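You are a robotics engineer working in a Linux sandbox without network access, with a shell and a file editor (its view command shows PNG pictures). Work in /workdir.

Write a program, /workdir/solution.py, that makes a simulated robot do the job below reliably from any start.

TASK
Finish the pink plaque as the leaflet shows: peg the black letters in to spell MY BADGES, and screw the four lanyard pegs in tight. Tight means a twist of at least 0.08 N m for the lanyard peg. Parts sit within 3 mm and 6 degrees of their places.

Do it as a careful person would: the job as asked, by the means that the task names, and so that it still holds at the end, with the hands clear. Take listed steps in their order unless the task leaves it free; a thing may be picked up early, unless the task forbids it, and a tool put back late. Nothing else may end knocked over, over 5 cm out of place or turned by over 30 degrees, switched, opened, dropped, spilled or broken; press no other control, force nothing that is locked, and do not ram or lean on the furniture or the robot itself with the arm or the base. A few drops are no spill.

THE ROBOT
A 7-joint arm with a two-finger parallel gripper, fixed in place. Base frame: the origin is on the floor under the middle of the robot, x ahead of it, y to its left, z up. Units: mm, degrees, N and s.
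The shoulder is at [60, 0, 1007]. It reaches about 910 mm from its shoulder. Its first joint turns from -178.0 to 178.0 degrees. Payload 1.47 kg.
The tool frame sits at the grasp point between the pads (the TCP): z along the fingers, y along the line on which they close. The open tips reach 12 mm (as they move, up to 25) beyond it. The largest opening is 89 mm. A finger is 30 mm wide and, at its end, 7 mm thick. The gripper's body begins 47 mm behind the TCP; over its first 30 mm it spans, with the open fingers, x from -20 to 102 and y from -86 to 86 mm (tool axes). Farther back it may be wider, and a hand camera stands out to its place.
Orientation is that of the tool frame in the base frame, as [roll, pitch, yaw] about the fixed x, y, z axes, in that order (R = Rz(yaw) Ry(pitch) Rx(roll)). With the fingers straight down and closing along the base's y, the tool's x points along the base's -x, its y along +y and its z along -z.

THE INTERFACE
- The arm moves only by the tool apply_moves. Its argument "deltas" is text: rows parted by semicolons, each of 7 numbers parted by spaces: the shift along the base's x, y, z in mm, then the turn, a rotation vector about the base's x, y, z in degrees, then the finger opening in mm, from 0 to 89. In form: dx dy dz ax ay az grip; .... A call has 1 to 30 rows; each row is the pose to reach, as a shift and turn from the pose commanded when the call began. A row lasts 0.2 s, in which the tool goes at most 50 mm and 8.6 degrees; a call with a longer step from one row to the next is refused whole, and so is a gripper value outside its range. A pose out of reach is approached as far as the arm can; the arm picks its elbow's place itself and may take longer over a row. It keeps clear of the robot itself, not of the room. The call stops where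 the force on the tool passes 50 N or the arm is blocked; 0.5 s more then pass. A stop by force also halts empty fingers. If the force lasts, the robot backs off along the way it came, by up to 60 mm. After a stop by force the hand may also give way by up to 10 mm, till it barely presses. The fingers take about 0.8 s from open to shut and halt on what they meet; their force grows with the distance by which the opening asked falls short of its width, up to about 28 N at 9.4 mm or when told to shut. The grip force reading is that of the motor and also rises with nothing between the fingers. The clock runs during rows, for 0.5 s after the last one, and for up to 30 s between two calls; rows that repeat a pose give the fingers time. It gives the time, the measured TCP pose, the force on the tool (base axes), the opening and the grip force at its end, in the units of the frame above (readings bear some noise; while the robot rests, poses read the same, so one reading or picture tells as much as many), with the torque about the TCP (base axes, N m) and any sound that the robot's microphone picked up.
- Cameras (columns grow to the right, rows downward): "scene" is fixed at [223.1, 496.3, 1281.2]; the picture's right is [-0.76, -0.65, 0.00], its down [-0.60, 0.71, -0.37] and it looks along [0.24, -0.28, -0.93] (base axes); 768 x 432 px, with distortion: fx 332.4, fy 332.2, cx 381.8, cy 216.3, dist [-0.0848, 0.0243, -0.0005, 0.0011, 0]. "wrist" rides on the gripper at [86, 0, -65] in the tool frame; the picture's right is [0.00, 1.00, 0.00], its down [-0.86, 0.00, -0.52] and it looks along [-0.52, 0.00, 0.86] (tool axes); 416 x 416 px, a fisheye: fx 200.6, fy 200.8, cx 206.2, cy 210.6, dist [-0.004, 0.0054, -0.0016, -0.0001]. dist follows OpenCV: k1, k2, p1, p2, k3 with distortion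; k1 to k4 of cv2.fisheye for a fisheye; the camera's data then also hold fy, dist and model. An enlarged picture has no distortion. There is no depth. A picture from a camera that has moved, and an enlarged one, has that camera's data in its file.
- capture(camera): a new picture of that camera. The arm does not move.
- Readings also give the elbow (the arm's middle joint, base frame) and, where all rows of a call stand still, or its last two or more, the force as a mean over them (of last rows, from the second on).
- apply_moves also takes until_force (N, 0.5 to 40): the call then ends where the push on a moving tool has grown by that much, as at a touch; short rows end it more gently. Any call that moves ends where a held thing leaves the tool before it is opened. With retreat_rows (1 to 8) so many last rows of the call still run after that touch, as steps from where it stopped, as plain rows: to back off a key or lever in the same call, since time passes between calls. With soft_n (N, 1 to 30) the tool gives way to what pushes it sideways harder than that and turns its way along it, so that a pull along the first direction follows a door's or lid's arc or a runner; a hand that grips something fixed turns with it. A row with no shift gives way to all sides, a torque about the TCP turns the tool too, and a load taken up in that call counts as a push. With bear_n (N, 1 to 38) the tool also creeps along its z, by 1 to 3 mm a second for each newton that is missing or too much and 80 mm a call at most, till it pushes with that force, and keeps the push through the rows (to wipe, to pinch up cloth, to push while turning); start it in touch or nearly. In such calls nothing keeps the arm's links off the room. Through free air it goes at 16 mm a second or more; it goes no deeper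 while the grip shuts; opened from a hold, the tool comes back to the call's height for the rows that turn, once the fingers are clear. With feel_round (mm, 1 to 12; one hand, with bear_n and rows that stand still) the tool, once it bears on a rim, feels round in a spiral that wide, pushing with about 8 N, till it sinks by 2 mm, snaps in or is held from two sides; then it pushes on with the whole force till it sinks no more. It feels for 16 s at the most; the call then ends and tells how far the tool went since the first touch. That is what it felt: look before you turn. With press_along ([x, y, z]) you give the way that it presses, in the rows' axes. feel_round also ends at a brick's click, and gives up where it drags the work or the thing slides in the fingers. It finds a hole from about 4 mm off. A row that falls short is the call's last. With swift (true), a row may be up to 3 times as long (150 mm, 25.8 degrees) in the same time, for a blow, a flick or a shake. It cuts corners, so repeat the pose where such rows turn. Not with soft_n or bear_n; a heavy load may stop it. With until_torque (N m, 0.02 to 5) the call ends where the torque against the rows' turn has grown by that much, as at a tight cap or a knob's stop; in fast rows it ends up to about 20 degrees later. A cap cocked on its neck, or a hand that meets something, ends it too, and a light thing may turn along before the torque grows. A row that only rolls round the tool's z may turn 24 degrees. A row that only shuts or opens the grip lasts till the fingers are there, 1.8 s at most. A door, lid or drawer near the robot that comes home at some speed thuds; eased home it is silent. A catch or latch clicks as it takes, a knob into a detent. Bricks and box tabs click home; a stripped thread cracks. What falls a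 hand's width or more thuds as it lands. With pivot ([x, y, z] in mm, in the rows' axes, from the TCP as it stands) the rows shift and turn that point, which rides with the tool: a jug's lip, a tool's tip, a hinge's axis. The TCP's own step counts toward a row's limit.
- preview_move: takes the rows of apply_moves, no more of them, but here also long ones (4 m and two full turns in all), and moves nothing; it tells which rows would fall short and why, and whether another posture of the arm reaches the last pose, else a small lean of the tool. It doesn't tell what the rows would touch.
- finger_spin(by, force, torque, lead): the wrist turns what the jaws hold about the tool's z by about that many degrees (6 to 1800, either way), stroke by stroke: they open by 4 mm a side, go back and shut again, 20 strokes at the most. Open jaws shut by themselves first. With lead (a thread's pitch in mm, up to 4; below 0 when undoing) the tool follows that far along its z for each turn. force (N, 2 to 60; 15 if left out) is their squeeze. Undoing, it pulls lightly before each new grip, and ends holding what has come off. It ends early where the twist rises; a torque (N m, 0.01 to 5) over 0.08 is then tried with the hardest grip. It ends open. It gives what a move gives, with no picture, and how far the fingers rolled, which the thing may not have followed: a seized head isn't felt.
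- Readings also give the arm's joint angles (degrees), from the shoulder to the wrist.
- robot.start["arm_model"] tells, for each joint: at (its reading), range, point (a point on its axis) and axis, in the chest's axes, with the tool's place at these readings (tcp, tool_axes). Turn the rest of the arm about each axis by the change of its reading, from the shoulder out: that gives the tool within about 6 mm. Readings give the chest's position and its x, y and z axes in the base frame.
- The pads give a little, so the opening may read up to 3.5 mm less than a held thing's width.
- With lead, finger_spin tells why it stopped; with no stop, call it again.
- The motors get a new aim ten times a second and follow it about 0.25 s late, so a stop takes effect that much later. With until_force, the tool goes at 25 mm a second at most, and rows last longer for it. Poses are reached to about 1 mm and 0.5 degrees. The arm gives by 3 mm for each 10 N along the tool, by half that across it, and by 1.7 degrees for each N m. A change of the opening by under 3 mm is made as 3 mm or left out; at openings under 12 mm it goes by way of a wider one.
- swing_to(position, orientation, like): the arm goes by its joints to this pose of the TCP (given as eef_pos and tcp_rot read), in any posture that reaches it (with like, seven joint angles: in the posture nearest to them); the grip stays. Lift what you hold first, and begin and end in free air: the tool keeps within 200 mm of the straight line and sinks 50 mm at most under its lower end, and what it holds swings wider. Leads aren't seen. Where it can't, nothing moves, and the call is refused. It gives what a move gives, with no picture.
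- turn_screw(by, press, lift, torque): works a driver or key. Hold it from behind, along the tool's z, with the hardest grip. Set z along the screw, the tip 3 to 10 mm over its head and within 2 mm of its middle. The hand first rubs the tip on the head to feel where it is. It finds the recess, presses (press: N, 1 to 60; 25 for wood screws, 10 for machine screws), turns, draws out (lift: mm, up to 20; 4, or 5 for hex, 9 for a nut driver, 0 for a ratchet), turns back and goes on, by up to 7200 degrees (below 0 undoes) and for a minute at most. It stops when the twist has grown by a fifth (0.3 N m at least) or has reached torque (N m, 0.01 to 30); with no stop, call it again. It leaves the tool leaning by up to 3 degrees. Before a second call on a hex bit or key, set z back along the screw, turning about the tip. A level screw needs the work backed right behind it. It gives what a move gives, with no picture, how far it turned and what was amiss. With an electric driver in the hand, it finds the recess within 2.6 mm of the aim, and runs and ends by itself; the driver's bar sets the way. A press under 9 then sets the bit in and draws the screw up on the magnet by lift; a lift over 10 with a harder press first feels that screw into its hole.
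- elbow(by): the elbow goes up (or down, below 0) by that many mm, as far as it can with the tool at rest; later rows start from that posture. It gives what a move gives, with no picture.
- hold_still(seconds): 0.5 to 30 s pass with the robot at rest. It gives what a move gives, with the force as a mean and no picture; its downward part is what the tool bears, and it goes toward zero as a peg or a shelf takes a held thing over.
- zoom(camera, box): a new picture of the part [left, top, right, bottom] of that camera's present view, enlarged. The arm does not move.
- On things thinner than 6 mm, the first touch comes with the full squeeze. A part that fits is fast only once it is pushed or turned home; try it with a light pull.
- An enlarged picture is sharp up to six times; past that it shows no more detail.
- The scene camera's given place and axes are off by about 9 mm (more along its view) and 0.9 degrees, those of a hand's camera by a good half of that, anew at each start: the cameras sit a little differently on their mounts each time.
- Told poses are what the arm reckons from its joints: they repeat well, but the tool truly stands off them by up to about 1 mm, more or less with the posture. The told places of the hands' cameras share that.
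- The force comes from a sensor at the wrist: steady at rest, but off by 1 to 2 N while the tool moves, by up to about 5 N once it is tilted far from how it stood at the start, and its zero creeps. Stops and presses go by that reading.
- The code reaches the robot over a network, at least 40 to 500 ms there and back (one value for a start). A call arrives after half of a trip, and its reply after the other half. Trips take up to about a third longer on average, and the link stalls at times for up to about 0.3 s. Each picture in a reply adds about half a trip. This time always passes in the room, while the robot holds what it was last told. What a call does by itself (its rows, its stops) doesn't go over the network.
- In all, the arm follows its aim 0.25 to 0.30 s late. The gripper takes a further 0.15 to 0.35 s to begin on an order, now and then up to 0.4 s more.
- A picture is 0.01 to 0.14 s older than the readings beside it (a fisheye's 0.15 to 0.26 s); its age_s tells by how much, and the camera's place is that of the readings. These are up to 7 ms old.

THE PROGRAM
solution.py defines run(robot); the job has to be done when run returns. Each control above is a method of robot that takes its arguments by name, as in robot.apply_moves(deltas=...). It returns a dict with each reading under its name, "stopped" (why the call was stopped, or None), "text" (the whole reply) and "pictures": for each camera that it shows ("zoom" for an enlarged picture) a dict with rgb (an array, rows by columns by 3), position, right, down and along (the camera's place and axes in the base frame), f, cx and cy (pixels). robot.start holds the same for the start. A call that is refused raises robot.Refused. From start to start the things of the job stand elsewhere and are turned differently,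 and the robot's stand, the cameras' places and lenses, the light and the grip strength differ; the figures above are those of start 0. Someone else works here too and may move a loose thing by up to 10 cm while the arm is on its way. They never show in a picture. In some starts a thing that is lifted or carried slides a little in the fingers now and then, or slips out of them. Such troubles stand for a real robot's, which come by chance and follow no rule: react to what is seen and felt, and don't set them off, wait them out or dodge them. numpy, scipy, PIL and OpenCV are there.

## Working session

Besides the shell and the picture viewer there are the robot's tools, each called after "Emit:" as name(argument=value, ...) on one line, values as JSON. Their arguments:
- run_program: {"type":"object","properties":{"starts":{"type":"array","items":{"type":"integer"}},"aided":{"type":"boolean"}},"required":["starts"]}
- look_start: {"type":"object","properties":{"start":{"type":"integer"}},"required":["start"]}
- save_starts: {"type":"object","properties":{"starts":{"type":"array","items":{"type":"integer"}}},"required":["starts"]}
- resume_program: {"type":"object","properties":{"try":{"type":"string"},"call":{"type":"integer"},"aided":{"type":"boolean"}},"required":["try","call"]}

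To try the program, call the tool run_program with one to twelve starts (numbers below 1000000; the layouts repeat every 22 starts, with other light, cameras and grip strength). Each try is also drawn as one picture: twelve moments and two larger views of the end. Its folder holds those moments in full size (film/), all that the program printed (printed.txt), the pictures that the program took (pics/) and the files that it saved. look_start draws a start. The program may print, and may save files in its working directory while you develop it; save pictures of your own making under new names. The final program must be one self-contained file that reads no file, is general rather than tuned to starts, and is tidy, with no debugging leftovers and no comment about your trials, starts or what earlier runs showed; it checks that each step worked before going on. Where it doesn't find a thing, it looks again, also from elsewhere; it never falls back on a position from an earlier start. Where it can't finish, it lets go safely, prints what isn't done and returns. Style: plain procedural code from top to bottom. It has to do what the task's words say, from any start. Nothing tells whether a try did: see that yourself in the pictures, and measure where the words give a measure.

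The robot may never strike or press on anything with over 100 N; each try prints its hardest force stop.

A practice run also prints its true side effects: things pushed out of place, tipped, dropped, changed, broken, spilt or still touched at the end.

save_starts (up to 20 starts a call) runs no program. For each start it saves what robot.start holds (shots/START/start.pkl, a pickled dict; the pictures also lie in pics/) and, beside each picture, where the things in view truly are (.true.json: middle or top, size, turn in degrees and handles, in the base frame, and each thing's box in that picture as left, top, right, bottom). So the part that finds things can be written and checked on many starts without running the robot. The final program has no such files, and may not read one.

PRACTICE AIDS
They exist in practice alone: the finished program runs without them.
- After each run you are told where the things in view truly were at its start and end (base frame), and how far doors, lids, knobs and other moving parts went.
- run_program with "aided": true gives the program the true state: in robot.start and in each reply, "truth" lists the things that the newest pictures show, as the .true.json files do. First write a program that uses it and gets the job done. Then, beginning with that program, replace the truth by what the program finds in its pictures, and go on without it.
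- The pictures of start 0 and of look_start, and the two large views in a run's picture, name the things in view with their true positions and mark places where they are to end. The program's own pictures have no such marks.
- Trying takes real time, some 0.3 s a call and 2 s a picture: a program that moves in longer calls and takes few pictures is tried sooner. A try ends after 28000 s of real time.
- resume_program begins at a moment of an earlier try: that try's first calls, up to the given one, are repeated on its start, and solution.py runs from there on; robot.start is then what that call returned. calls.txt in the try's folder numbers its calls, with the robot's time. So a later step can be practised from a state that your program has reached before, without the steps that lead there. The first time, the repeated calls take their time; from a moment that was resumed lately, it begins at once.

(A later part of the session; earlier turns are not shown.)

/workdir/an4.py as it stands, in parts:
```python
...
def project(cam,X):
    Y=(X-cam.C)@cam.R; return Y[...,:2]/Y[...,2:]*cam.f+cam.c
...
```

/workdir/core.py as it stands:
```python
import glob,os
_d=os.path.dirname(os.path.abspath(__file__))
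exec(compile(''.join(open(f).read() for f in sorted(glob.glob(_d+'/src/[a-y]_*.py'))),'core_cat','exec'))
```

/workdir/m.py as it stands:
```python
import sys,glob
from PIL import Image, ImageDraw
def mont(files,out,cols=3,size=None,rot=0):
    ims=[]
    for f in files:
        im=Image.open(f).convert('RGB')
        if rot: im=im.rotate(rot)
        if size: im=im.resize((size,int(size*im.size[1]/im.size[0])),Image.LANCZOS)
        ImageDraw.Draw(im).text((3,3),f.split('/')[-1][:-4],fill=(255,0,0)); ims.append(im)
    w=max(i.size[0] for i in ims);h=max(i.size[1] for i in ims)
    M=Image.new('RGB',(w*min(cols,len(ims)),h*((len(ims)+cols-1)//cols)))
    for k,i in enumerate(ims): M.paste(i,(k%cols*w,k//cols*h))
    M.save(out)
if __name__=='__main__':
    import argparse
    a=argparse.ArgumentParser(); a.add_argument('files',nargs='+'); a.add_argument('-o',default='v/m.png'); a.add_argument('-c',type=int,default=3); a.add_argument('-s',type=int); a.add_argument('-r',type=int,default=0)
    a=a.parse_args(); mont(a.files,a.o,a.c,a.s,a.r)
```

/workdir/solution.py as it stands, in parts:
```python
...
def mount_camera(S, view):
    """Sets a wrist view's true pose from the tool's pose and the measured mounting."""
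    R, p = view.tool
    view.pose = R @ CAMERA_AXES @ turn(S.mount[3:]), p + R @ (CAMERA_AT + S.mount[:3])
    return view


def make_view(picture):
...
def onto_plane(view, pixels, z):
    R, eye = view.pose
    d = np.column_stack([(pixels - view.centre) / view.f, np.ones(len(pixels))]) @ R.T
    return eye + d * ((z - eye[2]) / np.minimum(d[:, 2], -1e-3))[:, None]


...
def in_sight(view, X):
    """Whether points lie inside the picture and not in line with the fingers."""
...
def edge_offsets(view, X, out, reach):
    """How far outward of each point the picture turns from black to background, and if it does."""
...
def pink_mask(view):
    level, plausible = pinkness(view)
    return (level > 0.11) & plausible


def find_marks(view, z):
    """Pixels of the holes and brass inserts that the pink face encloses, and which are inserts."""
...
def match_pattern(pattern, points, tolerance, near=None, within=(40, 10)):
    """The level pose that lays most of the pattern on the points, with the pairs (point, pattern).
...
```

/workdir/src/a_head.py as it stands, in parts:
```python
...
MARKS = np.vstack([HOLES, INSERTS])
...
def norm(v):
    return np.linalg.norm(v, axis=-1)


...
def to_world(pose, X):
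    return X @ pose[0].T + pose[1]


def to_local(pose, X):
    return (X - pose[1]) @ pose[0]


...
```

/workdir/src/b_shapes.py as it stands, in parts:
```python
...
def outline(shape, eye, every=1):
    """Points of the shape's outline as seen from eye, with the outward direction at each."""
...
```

Emit:
run_program(starts=[0,1,2,3,4,5,6,7,8,9,10], aided=true)

```text
start 0: the program ran to its end; ended at 98 s after 83 calls; force stops 0; side effects: none; picture: runs/010_start0/film.png
truly, at the start (base frame, mm): pink badge plaque middle [587.0, 401.0, 750.0], turned -46.0 degrees; thick letter m middle [422.0, 363.0, 758.0], turned -51.0 degrees; thick letter y middle [440.0, 261.0, 752.0], turned 162.0 degrees; thick letter b middle [308.0, 590.0, 747.0], turned -47.0 degrees; thick letter a middle [844.0, 203.0, 749.0], turned 117.0 degrees; thick letter d middle [576.0, 209.0, 758.0], turned -38.0 degrees; thick letter g middle [266.0, 437.0, 753.0], turned -135.0 degrees; thick letter e middle [364.0, 315.0, 750.0], turned -9.0 degrees; thick letter s middle [371.0, 414.0, 758.0], turned -31.0 degrees; lanyard peg middle [642.0, 50.0, 751.0], turned -96.0 degrees; lanyard peg middle [576.0, 77.0, 751.0], turned -117.0 degrees; lanyard peg middle [705.0, -13.0, 751.0], turned -111.0 degrees; lanyard peg middle [752.0, 17.0, 751.0], turned -132.0 degrees; drying strip middle [447.0, 337.0, 748.0], turned -45.0 degrees
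truly, at the end (base frame, mm): pink badge plaque middle [587.0, 401.0, 750.0], turned -46.0 degrees; thick letter m middle [422.0, 363.0, 758.0], turned -51.0 degrees; thick letter y middle [440.0, 261.0, 752.0], turned 162.0 degrees; thick letter b middle [308.0, 590.0, 747.0], turned -47.0 degrees; thick letter a middle [844.0, 203.0, 749.0], turned 117.0 degrees; thick letter d middle [576.0, 209.0, 758.0], turned -38.0 degrees; thick letter g middle [266.0, 437.0, 753.0], turned -135.0 degrees; thick letter e middle [364.0, 315.0, 750.0], turned -9.0 degrees; thick letter s middle [371.0, 414.0, 758.0], turned -31.0 degrees; lanyard peg middle [642.0, 50.0, 751.0], turned -96.0 degrees; lanyard peg middle [576.0, 77.0, 751.0], turned -117.0 degrees; lanyard peg middle [705.0, -13.0, 751.0], turned -111.0 degrees; lanyard peg middle [752.0, 17.0, 751.0], turned -132.0 degrees; little name plaque middle [252.0, 712.0, 749.0], turned 39.0 degrees; red gift box right inner wall middle [111.0, 745.0, 741.0], turned to 0.0 degrees (shut 90.0, open 0.0); red gift box right wall top middle [92.0, 764.0, 741.0], turned to 0.0 degrees (shut 90.0, open 0.0)
truly, parts that move: red gift box right inner wall turns from 90 (shut) to 0 (open) degrees: 0 at the start, 0 to 0 on the way, 0 at the end; red gift box right wall top turns from 90 (shut) to 0 (open) degrees: 0 at the start, 0 to 0 on the way, 0 at the end; red gift box right front ear turns from 90 (shut) to 0 (open) degrees: -0 at the start, -0 to -0 on the way, -0 at the end
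2 [586. 401. 759.] [ 0.2   1.49  2.93 -0.17 -0.04  0.09] [587.32 401.07 758.82] -45.9
107 {'zoom': [21, 18.6], 'swing_to': [42, 60.900000000000006], 'apply_moves': [20, 24.2]}

start 1: the program crashed; ended at 70 s after 49 calls; force stops 0; side effects: none; picture: runs/010_start1/film.png
truly, at the start (base frame, mm): pink badge plaque middle [591.0, 352.0, 750.0], turned -46.0 degrees; thick letter m middle [395.0, 328.0, 758.0], turned -52.0 degrees; thick letter y middle [497.0, 223.0, 758.0], turned -56.0 degrees; thick letter b middle [340.0, 258.0, 747.0], turned -73.0 degrees; thick letter a middle [537.0, 39.0, 749.0], turned -159.0 degrees; thick letter d middle [546.0, 172.0, 758.0], turned -39.0 degrees; thick letter g middle [177.0, 500.0, 751.0], turned -131.0 degrees; thick letter e middle [437.0, 169.0, 750.0], turned 130.0 degrees; thick letter s middle [274.0, 361.0, 750.0], turned -119.0 degrees; lanyard peg middle [685.0, 65.0, 751.0], turned -40.0 degrees; lanyard peg middle [636.0, -43.0, 751.0], turned -54.0 degrees; lanyard peg middle [780.0, -6.0, 751.0], turned -179.0 degrees; lanyard peg middle [826.0, 77.0, 751.0], turned -67.0 degrees; drying strip middle [420.0, 302.0, 748.0], turned -46.0 degrees; little name plaque middle [252.0, 641.0, 749.0], turned 39.0 degrees; red gift box right inner wall middle [111.0, 674.0, 741.0], turned to 0.0 degrees (shut 90.0, open 0.0)
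truly, at the end (base frame, mm): pink badge plaque middle [591.0, 352.0, 750.0], turned -46.0 degrees; thick letter m middle [395.0, 328.0, 758.0], turned -52.0 degrees; thick letter y middle [497.0, 223.0, 758.0], turned -56.0 degrees; thick letter b middle [340.0, 258.0, 747.0], turned -73.0 degrees; thick letter a middle [537.0, 39.0, 749.0], turned -159.0 degrees; thick letter d middle [546.0, 172.0, 758.0], turned -39.0 degrees; thick letter e middle [437.0, 169.0, 750.0], turned 130.0 degrees; lanyard peg middle [685.0, 65.0, 751.0], turned -40.0 degrees; lanyard peg middle [636.0, -43.0, 751.0], turned -54.0 degrees; lanyard peg middle [780.0, -6.0, 751.0], turned -179.0 degrees; lanyard peg middle [826.0, 77.0, 751.0], turned -67.0 degrees
truly, parts that move: red gift box right inner wall turns from 90 (shut) to 0 (open) degrees: 0 at the start, 0 to 0 on the way, 0 at the end
Traceback (most recent call last):
  File "solution.py", line 804, in run
    S=begin(robot); S.tag='find'; find_plaque(S); print(len(LOG),np.round(S.plaque[1]),end=' '); S.tag='cal'; measure_camera(S); print(np.round(S.mount,2),np.round(S.plaque[1],2),round(heading(S.plaque[0][:,0]),1))
                                  ~~~~~~~~~~~^^^
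  File "solution.py", line 749, in find_plaque
    aim(S, chart(S), target, target - 160 * out + 330 * UP)
    ~~~^^^^^^^^^^^^^^^^^^^^^^^^^^^^^^^^^^^^^^^^^^^^^^^^^^^^
  File "solution.py", line 483, in aim
    travel(S, (R[k], p[k]), room)
    ~~~~~~^^^^^^^^^^^^^^^^^^^^^^^
  File "solution.py", line 460, in travel
    swing(S, places[k], z[k], float(spin[k]))
    ~~~~~^^^^^^^^^^^^^^^^^^^^^^^^^^^^^^^^^^^^
  File "solution.py", line 436, in swing
    note(S, S.robot.swing_to(position=places[k].tolist(), orientation=angles.tolist(), like=[*q[k].tolist(), spin]))
            ~~~~~~~~~~~~~~~~^^^^^^^^^^^^^^^^^^^^^^^^^^^^^^^^^^^^^^^^^^^^^^^^^^^^^^^^^^^^^^^^^^^^^^^^^^^^^^^^^^^^^^^
  File "solution.py", line 795, in f
    t=time.time(); x=getattr(s.r,n)(**k); a=s.t.setdefault(n,[0,0]); a[0]+=1; a[1]+=round(time.time()-t,1)
                     ~~~~~~~~~~~~~~^^^^^
Refused: it found no way there; nothing moved

start 2: the program ran to its end; ended at 85 s after 82 calls; force stops 0; side effects: none; picture: runs/010_start2/film.png
truly, at the start (base frame, mm): pink badge plaque middle [538.0, 353.0, 750.0], turned 138.0 degrees; thick letter m middle [351.0, 292.0, 758.0], turned -51.0 degrees; thick letter y middle [455.0, 189.0, 758.0], turned -55.0 degrees; thick letter b middle [240.0, 575.0, 747.0], turned 68.0 degrees; thick letter a middle [558.0, 86.0, 758.0], turned -58.0 degrees; thick letter d middle [505.0, 138.0, 758.0], turned -38.0 degrees; thick letter g middle [137.0, 496.0, 750.0], turned -154.0 degrees; thick letter e middle [355.0, 191.0, 750.0], turned -58.0 degrees; thick letter s middle [238.0, 302.0, 750.0], turned 13.0 degrees; lanyard peg middle [410.0, 119.0, 751.0], turned -157.0 degrees; lanyard peg middle [699.0, 51.0, 751.0], turned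 -107.0 degrees; lanyard peg middle [805.0, 149.0, 751.0], turned -45.0 degrees; lanyard peg middle [521.0, 28.0, 751.0], turned -84.0 degrees; drying strip middle [377.0, 267.0, 748.0], turned -45.0 degrees; drying block middle [639.0, 5.0, 748.0], turned -45.0 degrees
truly, at the end (base frame, mm): pink badge plaque middle [538.0, 353.0, 750.0], turned 138.0 degrees; thick letter m middle [351.0, 292.0, 758.0], turned -51.0 degrees; thick letter y middle [455.0, 189.0, 758.0], turned -55.0 degrees; thick letter b middle [240.0, 575.0, 747.0], turned 68.0 degrees; thick letter a middle [558.0, 86.0, 758.0], turned -58.0 degrees; thick letter d middle [505.0, 138.0, 758.0], turned -38.0 degrees; thick letter g middle [137.0, 496.0, 750.0], turned -154.0 degrees; thick letter e middle [355.0, 191.0, 750.0], turned -58.0 degrees; thick letter s middle [238.0, 302.0, 750.0], turned 13.0 degrees; lanyard peg middle [699.0, 51.0, 751.0], turned -107.0 degrees; lanyard peg middle [805.0, 149.0, 751.0], turned -45.0 degrees; lanyard peg middle [521.0, 28.0, 751.0], turned -84.0 degrees; red gift box right inner wall middle [40.0, 674.0, 741.0], turned to 0.0 degrees (shut 90.0, open 0.0); red gift box right wall top middle [21.0, 693.0, 741.0], turned to 0.0 degrees (shut 90.0, open 0.0); little name plaque middle [181.0, 641.0, 749.0], turned 39.0 degrees; red gift box right outer wall middle [1.0, 712.0, 741.0], turned to 0.0 degrees (shut 90.0, open 0.0)
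truly, parts that move: red gift box right front ear turns from 90 (shut) to 0 (open) degrees: -0 at the start, -0 to -0 on the way, -0 at the end; red gift box right inner wall turns from 90 (shut) to 0 (open) degrees: 0 at the start, 0 to 0 on the way, 0 at the end; red gift box right wall top turns from 90 (shut) to 0 (open) degrees: 0 at the start, 0 to 0 on the way, 0 at the end; red gift box right outer wall turns from 90 (shut) to 0 (open) degrees: 0 at the start, 0 to 0 on the way, 0 at the end
2 [548. 350. 759.] [ 7.47 -0.55  3.61  0.59  0.78 -0.65] [537.55 353.2  759.1 ] 138.3
97 {'zoom': [21, 16.8], 'swing_to': [41, 51.499999999999986], 'apply_moves': [20, 25.299999999999997]}

start 3: the program crashed; ended at 84 s after 65 calls; force stops 0; side effects: none; picture: runs/010_start3/film.png
truly, at the start (base frame, mm): pink badge plaque middle [617.0, 358.0, 750.0], turned -44.0 degrees; thick letter m middle [353.0, 261.0, 750.0], turned -65.0 degrees; thick letter y middle [457.0, 154.0, 749.0], turned -5.0 degrees; thick letter b middle [335.0, 405.0, 758.0], turned -56.0 degrees; thick letter a middle [650.0, 99.0, 758.0], turned -57.0 degrees; thick letter d middle [815.0, 102.0, 748.0], turned -144.0 degrees; thick letter g middle [154.0, 524.0, 750.0], turned -111.0 degrees; thick letter e middle [491.0, 252.0, 758.0], turned -33.0 degrees; thick letter s middle [412.0, 606.0, 750.0], turned -84.0 degrees; lanyard peg middle [624.0, 5.0, 751.0], turned -95.0 degrees; lanyard peg middle [558.0, 53.0, 751.0], turned 43.0 degrees; lanyard peg middle [722.0, -15.0, 772.0], turned -45.0 degrees; lanyard peg middle [757.0, 21.0, 772.0], turned -45.0 degrees; drying strip middle [466.0, 277.0, 748.0], turned -44.0 degrees; plaque leaflet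 middle [747.0, 520.0, 873.0], turned -46.0 degrees
truly, at the end (base frame, mm): pink badge plaque middle [617.0, 358.0, 750.0], turned -44.0 degrees; thick letter m middle [353.0, 261.0, 750.0], turned -65.0 degrees; thick letter y middle [457.0, 154.0, 749.0], turned -5.0 degrees; thick letter b middle [335.0, 405.0, 758.0], turned -56.0 degrees; thick letter a middle [650.0, 99.0, 758.0], turned -57.0 degrees; thick letter d middle [815.0, 102.0, 748.0], turned -144.0 degrees; thick letter g middle [154.0, 524.0, 750.0], turned -111.0 degrees; thick letter e middle [491.0, 252.0, 758.0], turned -33.0 degrees; thick letter s middle [412.0, 606.0, 750.0], turned -84.0 degrees; lanyard peg middle [624.0, 5.0, 751.0], turned -95.0 degrees; lanyard peg middle [558.0, 53.0, 751.0], turned 43.0 degrees; lanyard peg middle [722.0, -15.0, 772.0], turned -45.0 degrees; lanyard peg middle [757.0, 21.0, 772.0], turned -45.0 degrees; red gift box right front ear middle [14.0, 659.0, 741.0], turned to -0.0 degrees (shut 90.0, open 0.0); red gift box front wall middle [-67.0, 739.0, 741.0], turned to 0.0 degrees (shut 90.0, open 0.0); red gift box right inner wall middle [111.0, 674.0, 741.0], turned to 0.0 degrees (shut 90.0, open 0.0)
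truly, parts that move: red gift box right inner wall turns from 90 (shut) to 0 (open) degrees: 0 at the start, 0 to 0 on the way, 0 at the end; red gift box right front ear turns from 90 (shut) to 0 (open) degrees: -0 at the start, -0 to -0 on the way, -0 at the end; red gift box right wall top turns from 90 (shut) to 0 (open) degrees: 0 at the start, 0 to 0 on the way, 0 at the end; red gift box right outer wall turns from 90 (shut) to 0 (open) degrees: 0 at the start, 0 to 0 on the way, 0 at the end; red gift box front wall turns from 90 (shut) to 0 (open) degrees: 0 at the start, 0 to 0 on the way, 0 at the end
Traceback (most recent call last):
  File "solution.py", line 804, in run
    S=begin(robot); S.tag='find'; find_plaque(S); print(len(LOG),np.round(S.plaque[1]),end=' '); S.tag='cal'; measure_camera(S); print(np.round(S.mount,2),np.round(S.plaque[1],2),round(heading(S.plaque[0][:,0]),1))
                                  ~~~~~~~~~~~^^^
  File "solution.py", line 761, in find_plaque
    raise Setback("the plaque was not found")
<run_path>.Setback: the plaque was not found

start 4: the program ran to its end; ended at 114 s after 83 calls; force stops 0; side effects: none; picture: runs/010_start4/film.png
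truly, at the start (base frame, mm): pink badge plaque middle [506.0, 277.0, 750.0], turned -42.0 degrees; thick letter m middle [351.0, 221.0, 758.0], turned -51.0 degrees; thick letter y middle [455.0, 118.0, 758.0], turned -55.0 degrees; thick letter b middle [247.0, 326.0, 758.0], turned -57.0 degrees; thick letter a middle [791.0, 67.0, 749.0], turned 64.0 degrees; thick letter d middle [505.0, 68.0, 758.0], turned -38.0 degrees; thick letter g middle [114.0, 455.0, 750.0], turned -63.0 degrees; thick letter e middle [349.0, 126.0, 750.0], turned 40.0 degrees; thick letter s middle [253.0, 232.0, 749.0], turned -89.0 degrees; lanyard peg middle [703.0, -82.0, 751.0], turned 78.0 degrees; lanyard peg middle [397.0, 65.0, 751.0], turned 63.0 degrees; lanyard peg middle [456.0, -9.0, 751.0], turned -134.0 degrees; lanyard peg middle [524.0, -57.0, 751.0], turned 76.0 degrees; drying strip middle [377.0, 196.0, 748.0], turned -45.0 degrees; little name plaque middle [181.0, 571.0, 749.0], turned 39.0 degrees; red gift box right inner wall middle [40.0, 603.0, 741.0], turned to 0.0 degrees (shut 90.0, open 0.0)
truly, at the end (base frame, mm): pink badge plaque middle [506.0, 277.0, 750.0], turned -42.0 degrees; thick letter m middle [351.0, 221.0, 758.0], turned -51.0 degrees; thick letter y middle [455.0, 118.0, 758.0], turned -55.0 degrees; thick letter b middle [247.0, 326.0, 758.0], turned -57.0 degrees; thick letter a middle [791.0, 67.0, 749.0], turned 64.0 degrees; thick letter d middle [505.0, 68.0, 758.0], turned -38.0 degrees; thick letter g middle [114.0, 455.0, 750.0], turned -63.0 degrees; thick letter e middle [349.0, 126.0, 750.0], turned 40.0 degrees; thick letter s middle [253.0, 232.0, 749.0], turned -89.0 degrees; lanyard peg middle [703.0, -82.0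, 751.0], turned 78.0 degrees; lanyard peg middle [397.0, 65.0, 751.0], turned 63.0 degrees; lanyard peg middle [456.0, -9.0, 751.0], turned -134.0 degrees; lanyard peg middle [524.0, -57.0, 751.0], turned 76.0 degrees; red gift box right inner wall middle [40.0, 603.0, 741.0], turned to 0.0 degrees (shut 90.0, open 0.0); red gift box right wall top middle [21.0, 622.0, 741.0], turned to 0.0 degrees (shut 90.0, open 0.0); red gift box right outer wall middle [2.0, 642.0, 741.0], turned to 0.0 degrees (shut 90.0, open 0.0)
truly, parts that move: red gift box right inner wall turns from 90 (shut) to 0 (open) degrees: 0 at the start, 0 to 0 on the way, 0 at the end; red gift box right wall top turns from 90 (shut) to 0 (open) degrees: 0 at the start, 0 to 0 on the way, 0 at the end; red gift box right front ear turns from 90 (shut) to 0 (open) degrees: -0 at the start, -0 to -0 on the way, -0 at the end; red gift box right outer wall turns from 90 (shut) to 0 (open) degrees: 0 at the start, 0 to 0 on the way, 0 at the end
2 [504. 282. 759.] [-1.27 -4.46  1.06 -0.49  0.11  0.3 ] [506.28 276.43 759.  ] -42.6
117 {'zoom': [21, 20.3], 'swing_to': [42, 65.2], 'apply_moves': [20, 28.00000000000001]}

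start 5: the program crashed; ended at 90 s after 67 calls; force stops 0; side effects: none; picture: runs/010_start5/film.png
truly, at the start (base frame, mm): pink badge plaque middle [549.0, 420.0, 750.0], turned -45.0 degrees; thick letter m middle [387.0, 328.0, 758.0], turned -51.0 degrees; thick letter y middle [490.0, 224.0, 758.0], turned -55.0 degrees; thick letter b middle [222.0, 408.0, 753.0], turned 116.0 degrees; thick letter a middle [593.0, 121.0, 758.0], turned -58.0 degrees; thick letter d middle [550.0, 48.0, 748.0], turned -78.0 degrees; thick letter g middle [282.0, 628.0, 750.0], turned 79.0 degrees; thick letter e middle [437.0, 277.0, 758.0], turned -34.0 degrees; thick letter s middle [313.0, 284.0, 750.0], turned -150.0 degrees; lanyard peg middle [639.0, 41.0, 772.0], turned -45.0 degrees; lanyard peg middle [726.0, 134.0, 751.0], turned 77.0 degrees; lanyard peg middle [801.0, 144.0, 751.0], turned 4.0 degrees; lanyard peg middle [594.0, 1.0, 751.0], turned 58.0 degrees; drying block middle [674.0, 41.0, 748.0], turned -45.0 degrees; drying strip middle [412.0, 302.0, 748.0], turned -45.0 degrees
truly, at the end (base frame, mm): pink badge plaque middle [549.0, 420.0, 750.0], turned -45.0 degrees; thick letter m middle [387.0, 328.0, 758.0], turned -51.0 degrees; thick letter y middle [490.0, 224.0, 758.0], turned -55.0 degrees; thick letter b middle [222.0, 408.0, 753.0], turned 116.0 degrees; thick letter a middle [593.0, 121.0, 758.0], turned -58.0 degrees; thick letter d middle [550.0, 48.0, 748.0], turned -78.0 degrees; thick letter g middle [282.0, 628.0, 750.0], turned 79.0 degrees; thick letter e middle [437.0, 277.0, 758.0], turned -34.0 degrees; thick letter s middle [313.0, 284.0, 750.0], turned -150.0 degrees; lanyard peg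 middle [639.0, 41.0, 772.0], turned -45.0 degrees; lanyard peg middle [726.0, 134.0, 751.0], turned 77.0 degrees; lanyard peg middle [801.0, 144.0, 751.0], turned 4.0 degrees; lanyard peg middle [594.0, 1.0, 751.0], turned 58.0 degrees; red gift box right front ear middle [-21.0, 694.0, 741.0], turned to -0.0 degrees (shut 90.0, open 0.0); red gift box right inner wall middle [75.0, 709.0, 741.0], turned to 0.0 degrees (shut 90.0, open 0.0); red gift box right wall top middle [56.0, 728.0, 741.0], turned to 0.0 degrees (shut 90.0, open 0.0)
truly, parts that move: red gift box right inner wall turns from 90 (shut) to 0 (open) degrees: 0 at the start, 0 to 0 on the way, 0 at the end; red gift box right front ear turns from 90 (shut) to 0 (open) degrees: -0 at the start, -0 to -0 on the way, -0 at the end; red gift box right wall top turns from 90 (shut) to 0 (open) degrees: 0 at the start, 0 to 0 on the way, 0 at the end
Traceback (most recent call last):
  File "solution.py", line 804, in run
    S=begin(robot); S.tag='find'; find_plaque(S); print(len(LOG),np.round(S.plaque[1]),end=' '); S.tag='cal'; measure_camera(S); print(np.round(S.mount,2),np.round(S.plaque[1],2),round(heading(S.plaque[0][:,0]),1))
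                                  ~~~~~~~~~~~^^^
  File "solution.py", line 761, in find_plaque
    raise Setback("the plaque was not found")
<run_path>.Setback: the plaque was not found

start 6: the program crashed; ended at 76 s after 56 calls; force stops 0; side effects: none; picture: runs/010_start6/film.png
truly, at the start (base frame, mm): pink badge plaque middle [517.0, 344.0, 750.0], turned -49.0 degrees; thick letter m middle [351.0, 292.0, 758.0], turned -51.0 degrees; thick letter y middle [455.0, 189.0, 758.0], turned -55.0 degrees; thick letter b middle [208.0, 547.0, 747.0], turned -151.0 degrees; thick letter a middle [558.0, 86.0, 758.0], turned -58.0 degrees; thick letter d middle [505.0, 138.0, 758.0], turned -38.0 degrees; thick letter g middle [108.0, 523.0, 750.0], turned 13.0 degrees; thick letter e middle [273.0, 268.0, 750.0], turned 72.0 degrees; thick letter s middle [216.0, 356.0, 751.0], turned 37.0 degrees; lanyard peg middle [807.0, 163.0, 751.0], turned -18.0 degrees; lanyard peg middle [390.0, 132.0, 751.0], turned -101.0 degrees; lanyard peg middle [708.0, 91.0, 751.0], turned 78.0 degrees; lanyard peg middle [530.0, 19.0, 751.0], turned 64.0 degrees; drying block middle [639.0, 5.0, 748.0], turned -45.0 degrees; drying strip middle [377.0, 267.0, 748.0], turned -45.0 degrees
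truly, at the end (base frame, mm): pink badge plaque middle [517.0, 344.0, 750.0], turned -49.0 degrees; thick letter m middle [351.0, 292.0, 758.0], turned -51.0 degrees; thick letter y middle [455.0, 189.0, 758.0], turned -55.0 degrees; thick letter b middle [208.0, 547.0, 747.0], turned -151.0 degrees; thick letter a middle [558.0, 86.0, 758.0], turned -58.0 degrees; thick letter d middle [505.0, 138.0, 758.0], turned -38.0 degrees; thick letter g middle [108.0, 523.0, 750.0], turned 13.0 degrees; thick letter e middle [273.0, 268.0, 750.0], turned 72.0 degrees; thick letter s middle [216.0, 356.0, 751.0], turned 37.0 degrees; lanyard peg middle [807.0, 163.0, 751.0], turned -18.0 degrees; lanyard peg middle [390.0, 132.0, 751.0], turned -101.0 degrees; lanyard peg middle [708.0, 91.0, 751.0], turned 78.0 degrees; lanyard peg middle [530.0, 19.0, 751.0], turned 64.0 degrees; drying block middle [639.0, 5.0, 748.0], turned -45.0 degrees
truly, parts that move: red gift box right inner wall turns from 90 (shut) to 0 (open) degrees: 0 at the start, 0 to 0 on the way, 0 at the end
Traceback (most recent call last):
  File "solution.py", line 804, in run
    S=begin(robot); S.tag='find'; find_plaque(S); print(len(LOG),np.round(S.plaque[1]),end=' '); S.tag='cal'; measure_camera(S); print(np.round(S.mount,2),np.round(S.plaque[1],2),round(heading(S.plaque[0][:,0]),1))
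                                  ~~~~~~~~~~~^^^
  File "solution.py", line 749, in find_plaque
    aim(S, chart(S), target, target - 160 * out + 330 * UP)
    ~~~^^^^^^^^^^^^^^^^^^^^^^^^^^^^^^^^^^^^^^^^^^^^^^^^^^^^
  File "solution.py", line 483, in aim
    travel(S, (R[k], p[k]), room)
    ~~~~~~^^^^^^^^^^^^^^^^^^^^^^^
  File "solution.py", line 460, in travel
    swing(S, places[k], z[k], float(spin[k]))
    ~~~~~^^^^^^^^^^^^^^^^^^^^^^^^^^^^^^^^^^^^
  File "solution.py", line 436, in swing
    note(S, S.robot.swing_to(position=places[k].tolist(), orientation=angles.tolist(), like=[*q[k].tolist(), spin]))
            ~~~~~~~~~~~~~~~~^^^^^^^^^^^^^^^^^^^^^^^^^^^^^^^^^^^^^^^^^^^^^^^^^^^^^^^^^^^^^^^^^^^^^^^^^^^^^^^^^^^^^^^
  File "solution.py", line 795, in f
    t=time.time(); x=getattr(s.r,n)(**k); a=s.t.setdefault(n,[0,0]); a[0]+=1; a[1]+=round(time.time()-t,1)
                     ~~~~~~~~~~~~~~^^^^^
Refused: it found no way there; nothing moved

start 7: the program ran to its end; ended at 130 s after 87 calls; force stops 0; side effects: none; picture: runs/010_start7/film.png
truly, at the start (base frame, mm): pink badge plaque middle [557.0, 329.0, 750.0], turned -46.0 degrees; thick letter m middle [387.0, 257.0, 758.0], turned -51.0 degrees; thick letter y middle [467.0, 71.0, 749.0], turned -65.0 degrees; thick letter b middle [381.0, 165.0, 747.0], turned 36.0 degrees; thick letter a middle [593.0, 50.0, 758.0], turned -58.0 degrees; thick letter d middle [540.0, 103.0, 758.0], turned -38.0 degrees; thick letter g middle [169.0, 482.0, 750.0], turned 83.0 degrees; thick letter e middle [352.0, 359.0, 753.0], turned -151.0 degrees; thick letter s middle [257.0, 275.0, 750.0], turned 118.0 degrees; lanyard peg middle [504.0, 23.0, 751.0], turned -175.0 degrees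; lanyard peg middle [577.0, -50.0, 751.0], turned 180.0 degrees; lanyard peg middle [765.0, 77.0, 751.0], turned -117.0 degrees; lanyard peg middle [539.0, -10.0, 751.0], turned -175.0 degrees; drying block middle [674.0, -30.0, 748.0], turned -45.0 degrees; drying strip middle [412.0, 231.0, 748.0], turned -45.0 degrees
truly, at the end (base frame, mm): pink badge plaque middle [557.0, 329.0, 750.0], turned -46.0 degrees; thick letter m middle [387.0, 257.0, 758.0], turned -51.0 degrees; thick letter y middle [467.0, 71.0, 749.0], turned -65.0 degrees; thick letter b middle [381.0, 165.0, 747.0], turned 36.0 degrees; thick letter a middle [593.0, 50.0, 758.0], turned -58.0 degrees; thick letter d middle [540.0, 103.0, 758.0], turned -38.0 degrees; thick letter g middle [169.0, 482.0, 750.0], turned 83.0 degrees; thick letter e middle [352.0, 359.0, 753.0], turned -151.0 degrees; thick letter s middle [257.0, 275.0, 750.0], turned 118.0 degrees; lanyard peg middle [504.0, 23.0, 751.0], turned -175.0 degrees; lanyard peg middle [577.0, -50.0, 751.0], turned 180.0 degrees; lanyard peg middle [765.0, 77.0, 751.0], turned -117.0 degrees; lanyard peg middle [539.0, -10.0, 751.0], turned -175.0 degrees; red gift box right back ear middle [91.0, 735.0, 741.0], turned to 0.0 degrees (shut 90.0, open 0.0); red gift box right inner wall middle [75.0, 639.0, 741.0], turned to 0.0 degrees (shut 90.0, open 0.0); red gift box right wall top middle [56.0, 658.0, 741.0], turned to 0.0 degrees (shut 90.0, open 0.0)
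truly, parts that move: red gift box right front ear turns from 90 (shut) to 0 (open) degrees: -0 at the start, -0 to -0 on the way, -0 at the end; red gift box right wall top turns from 90 (shut) to 0 (open) degrees: 0 at the start, 0 to 0 on the way, 0 at the end; red gift box right inner wall turns from 90 (shut) to 0 (open) degrees: 0 at the start, 0 to 0 on the way, 0 at the end; red gift box right back ear turns from 90 (shut) to 0 (open) degrees: 0 at the start, 0 to 0 on the way, 0 at the end
3 [560. 323. 759.] [-2.32  2.76  1.38 -0.35  0.14 -0.13] [557.   327.11 758.16] -45.7
127 {'zoom': [22, 20.500000000000004], 'swing_to': [44, 71.10000000000002], 'apply_moves': [21, 32.1]}

start 8: the program crashed; ended at 72 s after 58 calls; force stops 0; side effects: none; picture: runs/010_start8/film.png
truly, at the start (base frame, mm): pink badge plaque middle [591.0, 301.0, 750.0], turned -48.0 degrees; thick letter m middle [387.0, 257.0, 758.0], turned -51.0 degrees; thick letter y middle [490.0, 153.0, 758.0], turned -55.0 degrees; thick letter b middle [129.0, 485.0, 747.0], turned 33.0 degrees; thick letter a middle [394.0, 134.0, 749.0], turned -142.0 degrees; thick letter d middle [459.0, 84.0, 748.0], turned -59.0 degrees; thick letter g middle [152.0, 397.0, 750.0], turned -107.0 degrees; thick letter e middle [346.0, 189.0, 750.0], turned -60.0 degrees; thick letter s middle [255.0, 506.0, 750.0], turned 127.0 degrees; lanyard peg middle [661.0, 31.0, 751.0], turned -24.0 degrees; lanyard peg middle [516.0, 24.0, 751.0], turned -37.0 degrees; lanyard peg middle [786.0, 28.0, 751.0], turned -20.0 degrees; lanyard peg middle [695.0, -53.0, 772.0], turned -49.0 degrees; drying strip middle [412.0, 231.0, 748.0], turned -45.0 degrees; plaque leaflet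 middle [744.0, 469.0, 873.0], turned -51.0 degrees; little name plaque middle [217.0, 606.0, 749.0], turned 39.0 degrees
truly, at the end (base frame, mm): pink badge plaque middle [591.0, 301.0, 750.0], turned -48.0 degrees; thick letter m middle [387.0, 257.0, 758.0], turned -51.0 degrees; thick letter y middle [490.0, 153.0, 758.0], turned -55.0 degrees; thick letter a middle [394.0, 134.0, 749.0], turned -142.0 degrees; thick letter d middle [459.0, 84.0, 748.0], turned -59.0 degrees; thick letter e middle [346.0, 189.0, 750.0], turned -60.0 degrees; thick letter s middle [255.0, 506.0, 750.0], turned 127.0 degrees; lanyard peg middle [661.0, 31.0, 751.0], turned -24.0 degrees; lanyard peg middle [516.0, 24.0, 751.0], turned -37.0 degrees; lanyard peg middle [786.0, 28.0, 751.0], turned -20.0 degrees; lanyard peg middle [695.0, -53.0, 772.0], turned -49.0 degrees
Traceback (most recent call last):
  File "solution.py", line 804, in run
    S=begin(robot); S.tag='find'; find_plaque(S); print(len(LOG),np.round(S.plaque[1]),end=' '); S.tag='cal'; measure_camera(S); print(np.round(S.mount,2),np.round(S.plaque[1],2),round(heading(S.plaque[0][:,0]),1))
                                  ~~~~~~~~~~~^^^
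  File "solution.py", line 749, in find_plaque
    aim(S, chart(S), target, target - 160 * out + 330 * UP)
    ~~~^^^^^^^^^^^^^^^^^^^^^^^^^^^^^^^^^^^^^^^^^^^^^^^^^^^^
  File "solution.py", line 483, in aim
    travel(S, (R[k], p[k]), room)
    ~~~~~~^^^^^^^^^^^^^^^^^^^^^^^
  File "solution.py", line 460, in travel
    swing(S, places[k], z[k], float(spin[k]))
    ~~~~~^^^^^^^^^^^^^^^^^^^^^^^^^^^^^^^^^^^^
  File "solution.py", line 436, in swing
    note(S, S.robot.swing_to(position=places[k].tolist(), orientation=angles.tolist(), like=[*q[k].tolist(), spin]))
            ~~~~~~~~~~~~~~~~^^^^^^^^^^^^^^^^^^^^^^^^^^^^^^^^^^^^^^^^^^^^^^^^^^^^^^^^^^^^^^^^^^^^^^^^^^^^^^^^^^^^^^^
  File "solution.py", line 795, in f
    t=time.time(); x=getattr(s.r,n)(**k); a=s.t.setdefault(n,[0,0]); a[0]+=1; a[1]+=round(time.time()-t,1)
                     ~~~~~~~~~~~~~~^^^^^
Refused: it found no way there; nothing moved

start 9: the program crashed; ended at 34 s after 31 calls; force stops 0; side effects: none; picture: runs/010_start9/film.png
truly, at the start (base frame, mm): pink badge plaque middle [505.0, 274.0, 750.0], turned -46.0 degrees; thick letter m middle [351.0, 221.0, 758.0], turned -51.0 degrees; thick letter y middle [455.0, 118.0, 758.0], turned -55.0 degrees; thick letter b middle [127.0, 442.0, 747.0], turned -86.0 degrees; thick letter a middle [558.0, 15.0, 758.0], turned -58.0 degrees; thick letter d middle [505.0, 68.0, 758.0], turned -38.0 degrees; thick letter g middle [315.0, 571.0, 750.0], turned 101.0 degrees; thick letter e middle [393.0, 75.0, 750.0], turned 23.0 degrees; thick letter s middle [306.0, 170.0, 750.0], turned 52.0 degrees; lanyard peg middle [786.0, 78.0, 751.0], turned -97.0 degrees; lanyard peg middle [633.0, -132.0, 751.0], turned -51.0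 degrees; lanyard peg middle [542.0, -98.0, 751.0], turned -168.0 degrees; lanyard peg middle [467.0, -11.0, 751.0], turned -68.0 degrees; drying strip middle [377.0, 196.0, 748.0], turned -45.0 degrees; drying block middle [648.0, -56.0, 748.0], turned -43.0 degrees
truly, at the end (base frame, mm): pink badge plaque middle [505.0, 274.0, 750.0], turned -46.0 degrees; thick letter m middle [351.0, 221.0, 758.0], turned -51.0 degrees; thick letter y middle [455.0, 118.0, 758.0], turned -55.0 degrees; thick letter b middle [127.0, 442.0, 747.0], turned -86.0 degrees; thick letter a middle [558.0, 15.0, 758.0], turned -58.0 degrees; thick letter d middle [505.0, 68.0, 758.0], turned -38.0 degrees; thick letter g middle [315.0, 571.0, 750.0], turned 101.0 degrees; thick letter e middle [393.0, 75.0, 750.0], turned 23.0 degrees; thick letter s middle [306.0, 170.0, 750.0], turned 52.0 degrees; lanyard peg middle [786.0, 78.0, 751.0], turned -97.0 degrees; lanyard peg middle [633.0, -132.0, 751.0], turned -51.0 degrees; lanyard peg middle [542.0, -98.0, 751.0], turned -168.0 degrees; lanyard peg middle [467.0, -11.0, 751.0], turned -68.0 degrees; drying strip middle [377.0, 196.0, 748.0], turned -45.0 degrees; plaque leaflet middle [642.0, 491.0, 873.0], turned -29.0 degrees; little name plaque middle [181.0, 571.0, 749.0], turned 39.0 degrees
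2 [495. 282. 759.] Traceback (most recent call last):
  File "<frozen runpy>", line 203, in _run_module_as_main
  File "<frozen runpy>", line 88, in _run_code
  File "solution.py", line 804, in run
    S=begin(robot); S.tag='find'; find_plaque(S); print(len(LOG),np.round(S.plaque[1]),end=' '); S.tag='cal'; measure_camera(S); print(np.round(S.mount,2),np.round(S.plaque[1],2),round(heading(S.plaque[0][:,0]),1))
                                                                                                              ~~~~~~~~~~~~~~^^^
  File "solution.py", line 779, in measure_camera
    raise Setback("the views of the plaque do not agree")
<run_path>.Setback: the views of the plaque do not agree

start 10: the program ran to its end; ended at 108 s after 83 calls; force stops 0; side effects: none; picture: runs/010_start10/film.png
truly, at the start (base frame, mm): pink badge plaque middle [565.0, 351.0, 750.0], turned -45.0 degrees; thick letter m middle [351.0, 292.0, 758.0], turned -51.0 degrees; thick letter y middle [422.0, 154.0, 755.0], turned 65.0 degrees; thick letter b middle [130.0, 526.0, 747.0], turned -81.0 degrees; thick letter a middle [538.0, 40.0, 755.0], turned 36.0 degrees; thick letter d middle [462.0, 76.0, 748.0], turned -139.0 degrees; thick letter g middle [113.0, 438.0, 750.0], turned -38.0 degrees; thick letter e middle [336.0, 195.0, 750.0], turned 148.0 degrees; thick letter s middle [270.0, 575.0, 750.0], turned -170.0 degrees; lanyard peg middle [735.0, 76.0, 751.0], turned 158.0 degrees; lanyard peg middle [587.0, -75.0, 751.0], turned -107.0 degrees; lanyard peg middle [555.0, -19.0, 751.0], turned -168.0 degrees; lanyard peg middle [709.0, 32.0, 751.0], turned 159.0 degrees; drying strip middle [377.0, 267.0, 748.0], turned -45.0 degrees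; little name plaque middle [181.0, 641.0, 749.0], turned 39.0 degrees; red gift box right inner wall middle [40.0, 674.0, 741.0], turned to 0.0 degrees (shut 90.0, open 0.0)
truly, at the end (base frame, mm): pink badge plaque middle [565.0, 351.0, 750.0], turned -45.0 degrees; thick letter m middle [351.0, 292.0, 758.0], turned -51.0 degrees; thick letter y middle [422.0, 154.0, 755.0], turned 65.0 degrees; thick letter b middle [130.0, 526.0, 747.0], turned -81.0 degrees; thick letter a middle [538.0, 40.0, 755.0], turned 36.0 degrees; thick letter d middle [462.0, 76.0, 748.0], turned -139.0 degrees; thick letter g middle [113.0, 438.0, 750.0], turned -38.0 degrees; thick letter e middle [336.0, 195.0, 750.0], turned 148.0 degrees; thick letter s middle [270.0, 575.0, 750.0], turned -170.0 degrees; lanyard peg middle [735.0, 76.0, 751.0], turned 158.0 degrees; lanyard peg middle [587.0, -75.0, 751.0], turned -107.0 degrees; lanyard peg middle [555.0, -19.0, 751.0], turned -168.0 degrees; lanyard peg middle [709.0, 32.0, 751.0], turned 159.0 degrees; little name plaque middle [181.0, 641.0, 749.0], turned 39.0 degrees; red gift box right inner wall middle [40.0, 674.0, 741.0], turned to 0.0 degrees (shut 90.0, open 0.0); red gift box right wall top middle [21.0, 693.0, 741.0], turned to 0.0 degrees (shut 90.0, open 0.0)
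truly, parts that move: red gift box right inner wall turns from 90 (shut) to 0 (open) degrees: 0 at the start, 0 to 0 on the way, 0 at the end; red gift box right wall top turns from 90 (shut) to 0 (open) degrees: 0 at the start, 0 to 0 on the way, 0 at the end; red gift box right front ear turns from 90 (shut) to 0 (open) degrees: -0 at the start, -0 to -0 on the way, -0 at the end
2 [565. 342. 759.] [ 3.83 10.11 -0.63 -0.02 -0.1  -0.27] [564.35 352.58 758.21] -44.7
115 {'zoom': [21, 19.0], 'swing_to': [42, 62.4], 'apply_moves': [20, 30.500000000000004]}
```

```bash
cd /workdir; F=""; for k in 1 3 5 6 8 9; do F="$F $(ls runs/010_start$k/pics/*zoom.png | head -4)"; done; python3 m.py $F -c 8 -s 220 -o v/m.png
```

```text
(no output)
```

View /workdir/v/m.png

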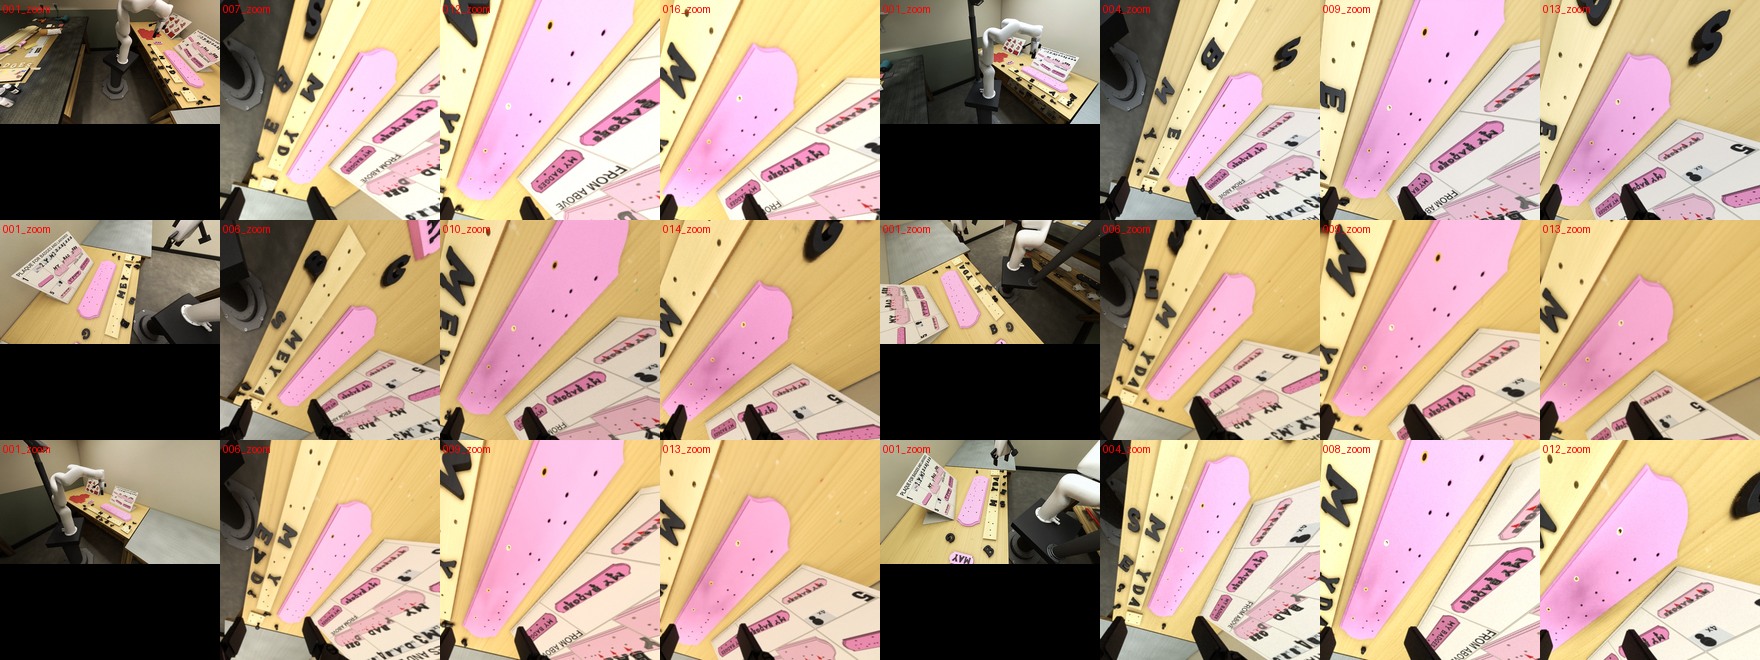

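```bash
cd /workdir; cat > dbg.py <<'EOF'
from core import *
import pickle,json,glob,time
def overlay(view,items,reach=0.7,scale=1,gamma=0.7):
    im=np.ascontiguousarray((255*(view.rgb/255)**gamma).astype(np.uint8)); im=cv2.resize(im,None,fx=scale,fy=scale,interpolation=cv2.INTER_CUBIC)
    for shape,pose in items:
        X,out=outline(shape,to_local(pose,view.pose[1]))
        if len(X)==0: continue
        W=to_world(pose,X); seen=in_sight(view,W)&in_sight(view,to_world(pose,X+reach*out))
        off,found=edge_offsets(view,W,out@pose[0].T,reach); tol=0.15+0.5*norm(pose[1]-view.pose[1])/view.f
        for u,s,f,o in zip(project(view,W),seen,found,off):
            col=(0,0,255) if not s else (255,0,0) if not f else (0,255,0) if abs(o)<tol else (255,255,0)
            cv2.circle(im,tuple(int(round((a+.5)*scale-.5)) for a in np.clip(u,-99,9999)),1 if scale>1 else 0,col,-1)
    return im
def sheet(ims,path='v/m.png',cols=4):
    h=max(i.shape[0] for i in ims); w=max(i.shape[1] for i in ims); cols=min(cols,len(ims))
    M=np.zeros((h*((len(ims)+cols-1)//cols),w*cols,3),np.uint8)
    for k,i in enumerate(ims): M[k//cols*h:k//cols*h+i.shape[0],k%cols*w:k%cols*w+i.shape[1]]=i if i.ndim==3 else i[...,None]
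    cv2.imwrite(path,M[...,::-1])
def vw(e,mount=None):
    v=make_view(dict(rgb=e['rgb'],right=[1,0,0],down=[0,1,0],along=[0,0,1],f=e['f'],cx=e['centre'][0],cy=e['centre'][1],position=[0,0,0])); v.tool=e['tool']; v.opening=e['opening']; v.target=e['target']
    return mount_camera(SimpleNamespace(mount=e['mount'] if mount is None else mount),v)
def load(run): return pickle.load(open(f'runs/{run}/log.pkl','rb'))
def true_start(k): return json.load(open(f'shots/{k%22}/pics/000_scene.true.json'))['things']
def dots(im,px,col,r=4):
    for u in px: cv2.circle(im,tuple(int(round(a)) for a in np.clip(u,-99,9999)),r,col,1)
    return im
EOF
cat > /tmp/h.py <<'EOF'
import sys; sys.path.insert(0,'/workdir')
from dbg import *
ims=[]
for k in (1,3,5,6,8,9):
    L,T=load(f'010_start{k}')
    for e in L[1:8]:
        v=vw(e); px,br=find_marks(v,759); pose,pairs=match_pattern(MARKS,onto_plane(v,px,759),3.5); print((e['tag'],round(v.f),len(px),len(pairs)),end=' ')
    print()
    v=vw(L[1]); px,br=find_marks(v,759); im=v.rgb.astype(np.uint8).copy(); ims.append(dots(im,px,(0,255,0),7))
    if k in (1,6): ims.append((pink_mask(v)*255).astype(np.uint8))
sheet(ims)
EOF
python3 /tmp/h.py
```

```text
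('find', 151, 3, 3) ('find', 149, 1, 0) ('find', 154, 4, 3) ('find', 144, 0, 0) ('find', 144, 0, 0) ('find', 152, 0, 0) ('find', 148, 1, 0) 
('find', 152, 8, 6) ('find', 150, 3, 2) ('find', 154, 6, 5) ('find', 144, 1, 0) ('find', 155, 7, 6) ('find', 155, 6, 5) ('find', 154, 2, 2) 
('find', 150, 5, 3) ('find', 148, 3, 3) ('find', 152, 6, 4) ('find', 144, 1, 0) ('find', 153, 6, 4) ('find', 151, 6, 3) ('find', 155, 5, 4) 
('find', 150, 3, 3) ('find', 148, 3, 3) ('find', 153, 5, 4) ('find', 144, 2, 2) ('find', 152, 3, 3) ('find', 151, 6, 5) ('find', 154, 4, 4) 
('find', 152, 6, 4) ('find', 150, 3, 2) ('find', 154, 5, 4) ('find', 144, 1, 0) ('find', 154, 4, 3) ('find', 153, 6, 4) ('find', 155, 4, 4) 
('find', 152, 8, 7) ('cal', 154, 3, 3) ('cal', 148, 4, 3) ('cal', 148, 6, 6) ('cal', 97, 13, 13) ('cal', 294, 9, 9) ('cal', 151, 8, 8) 
```

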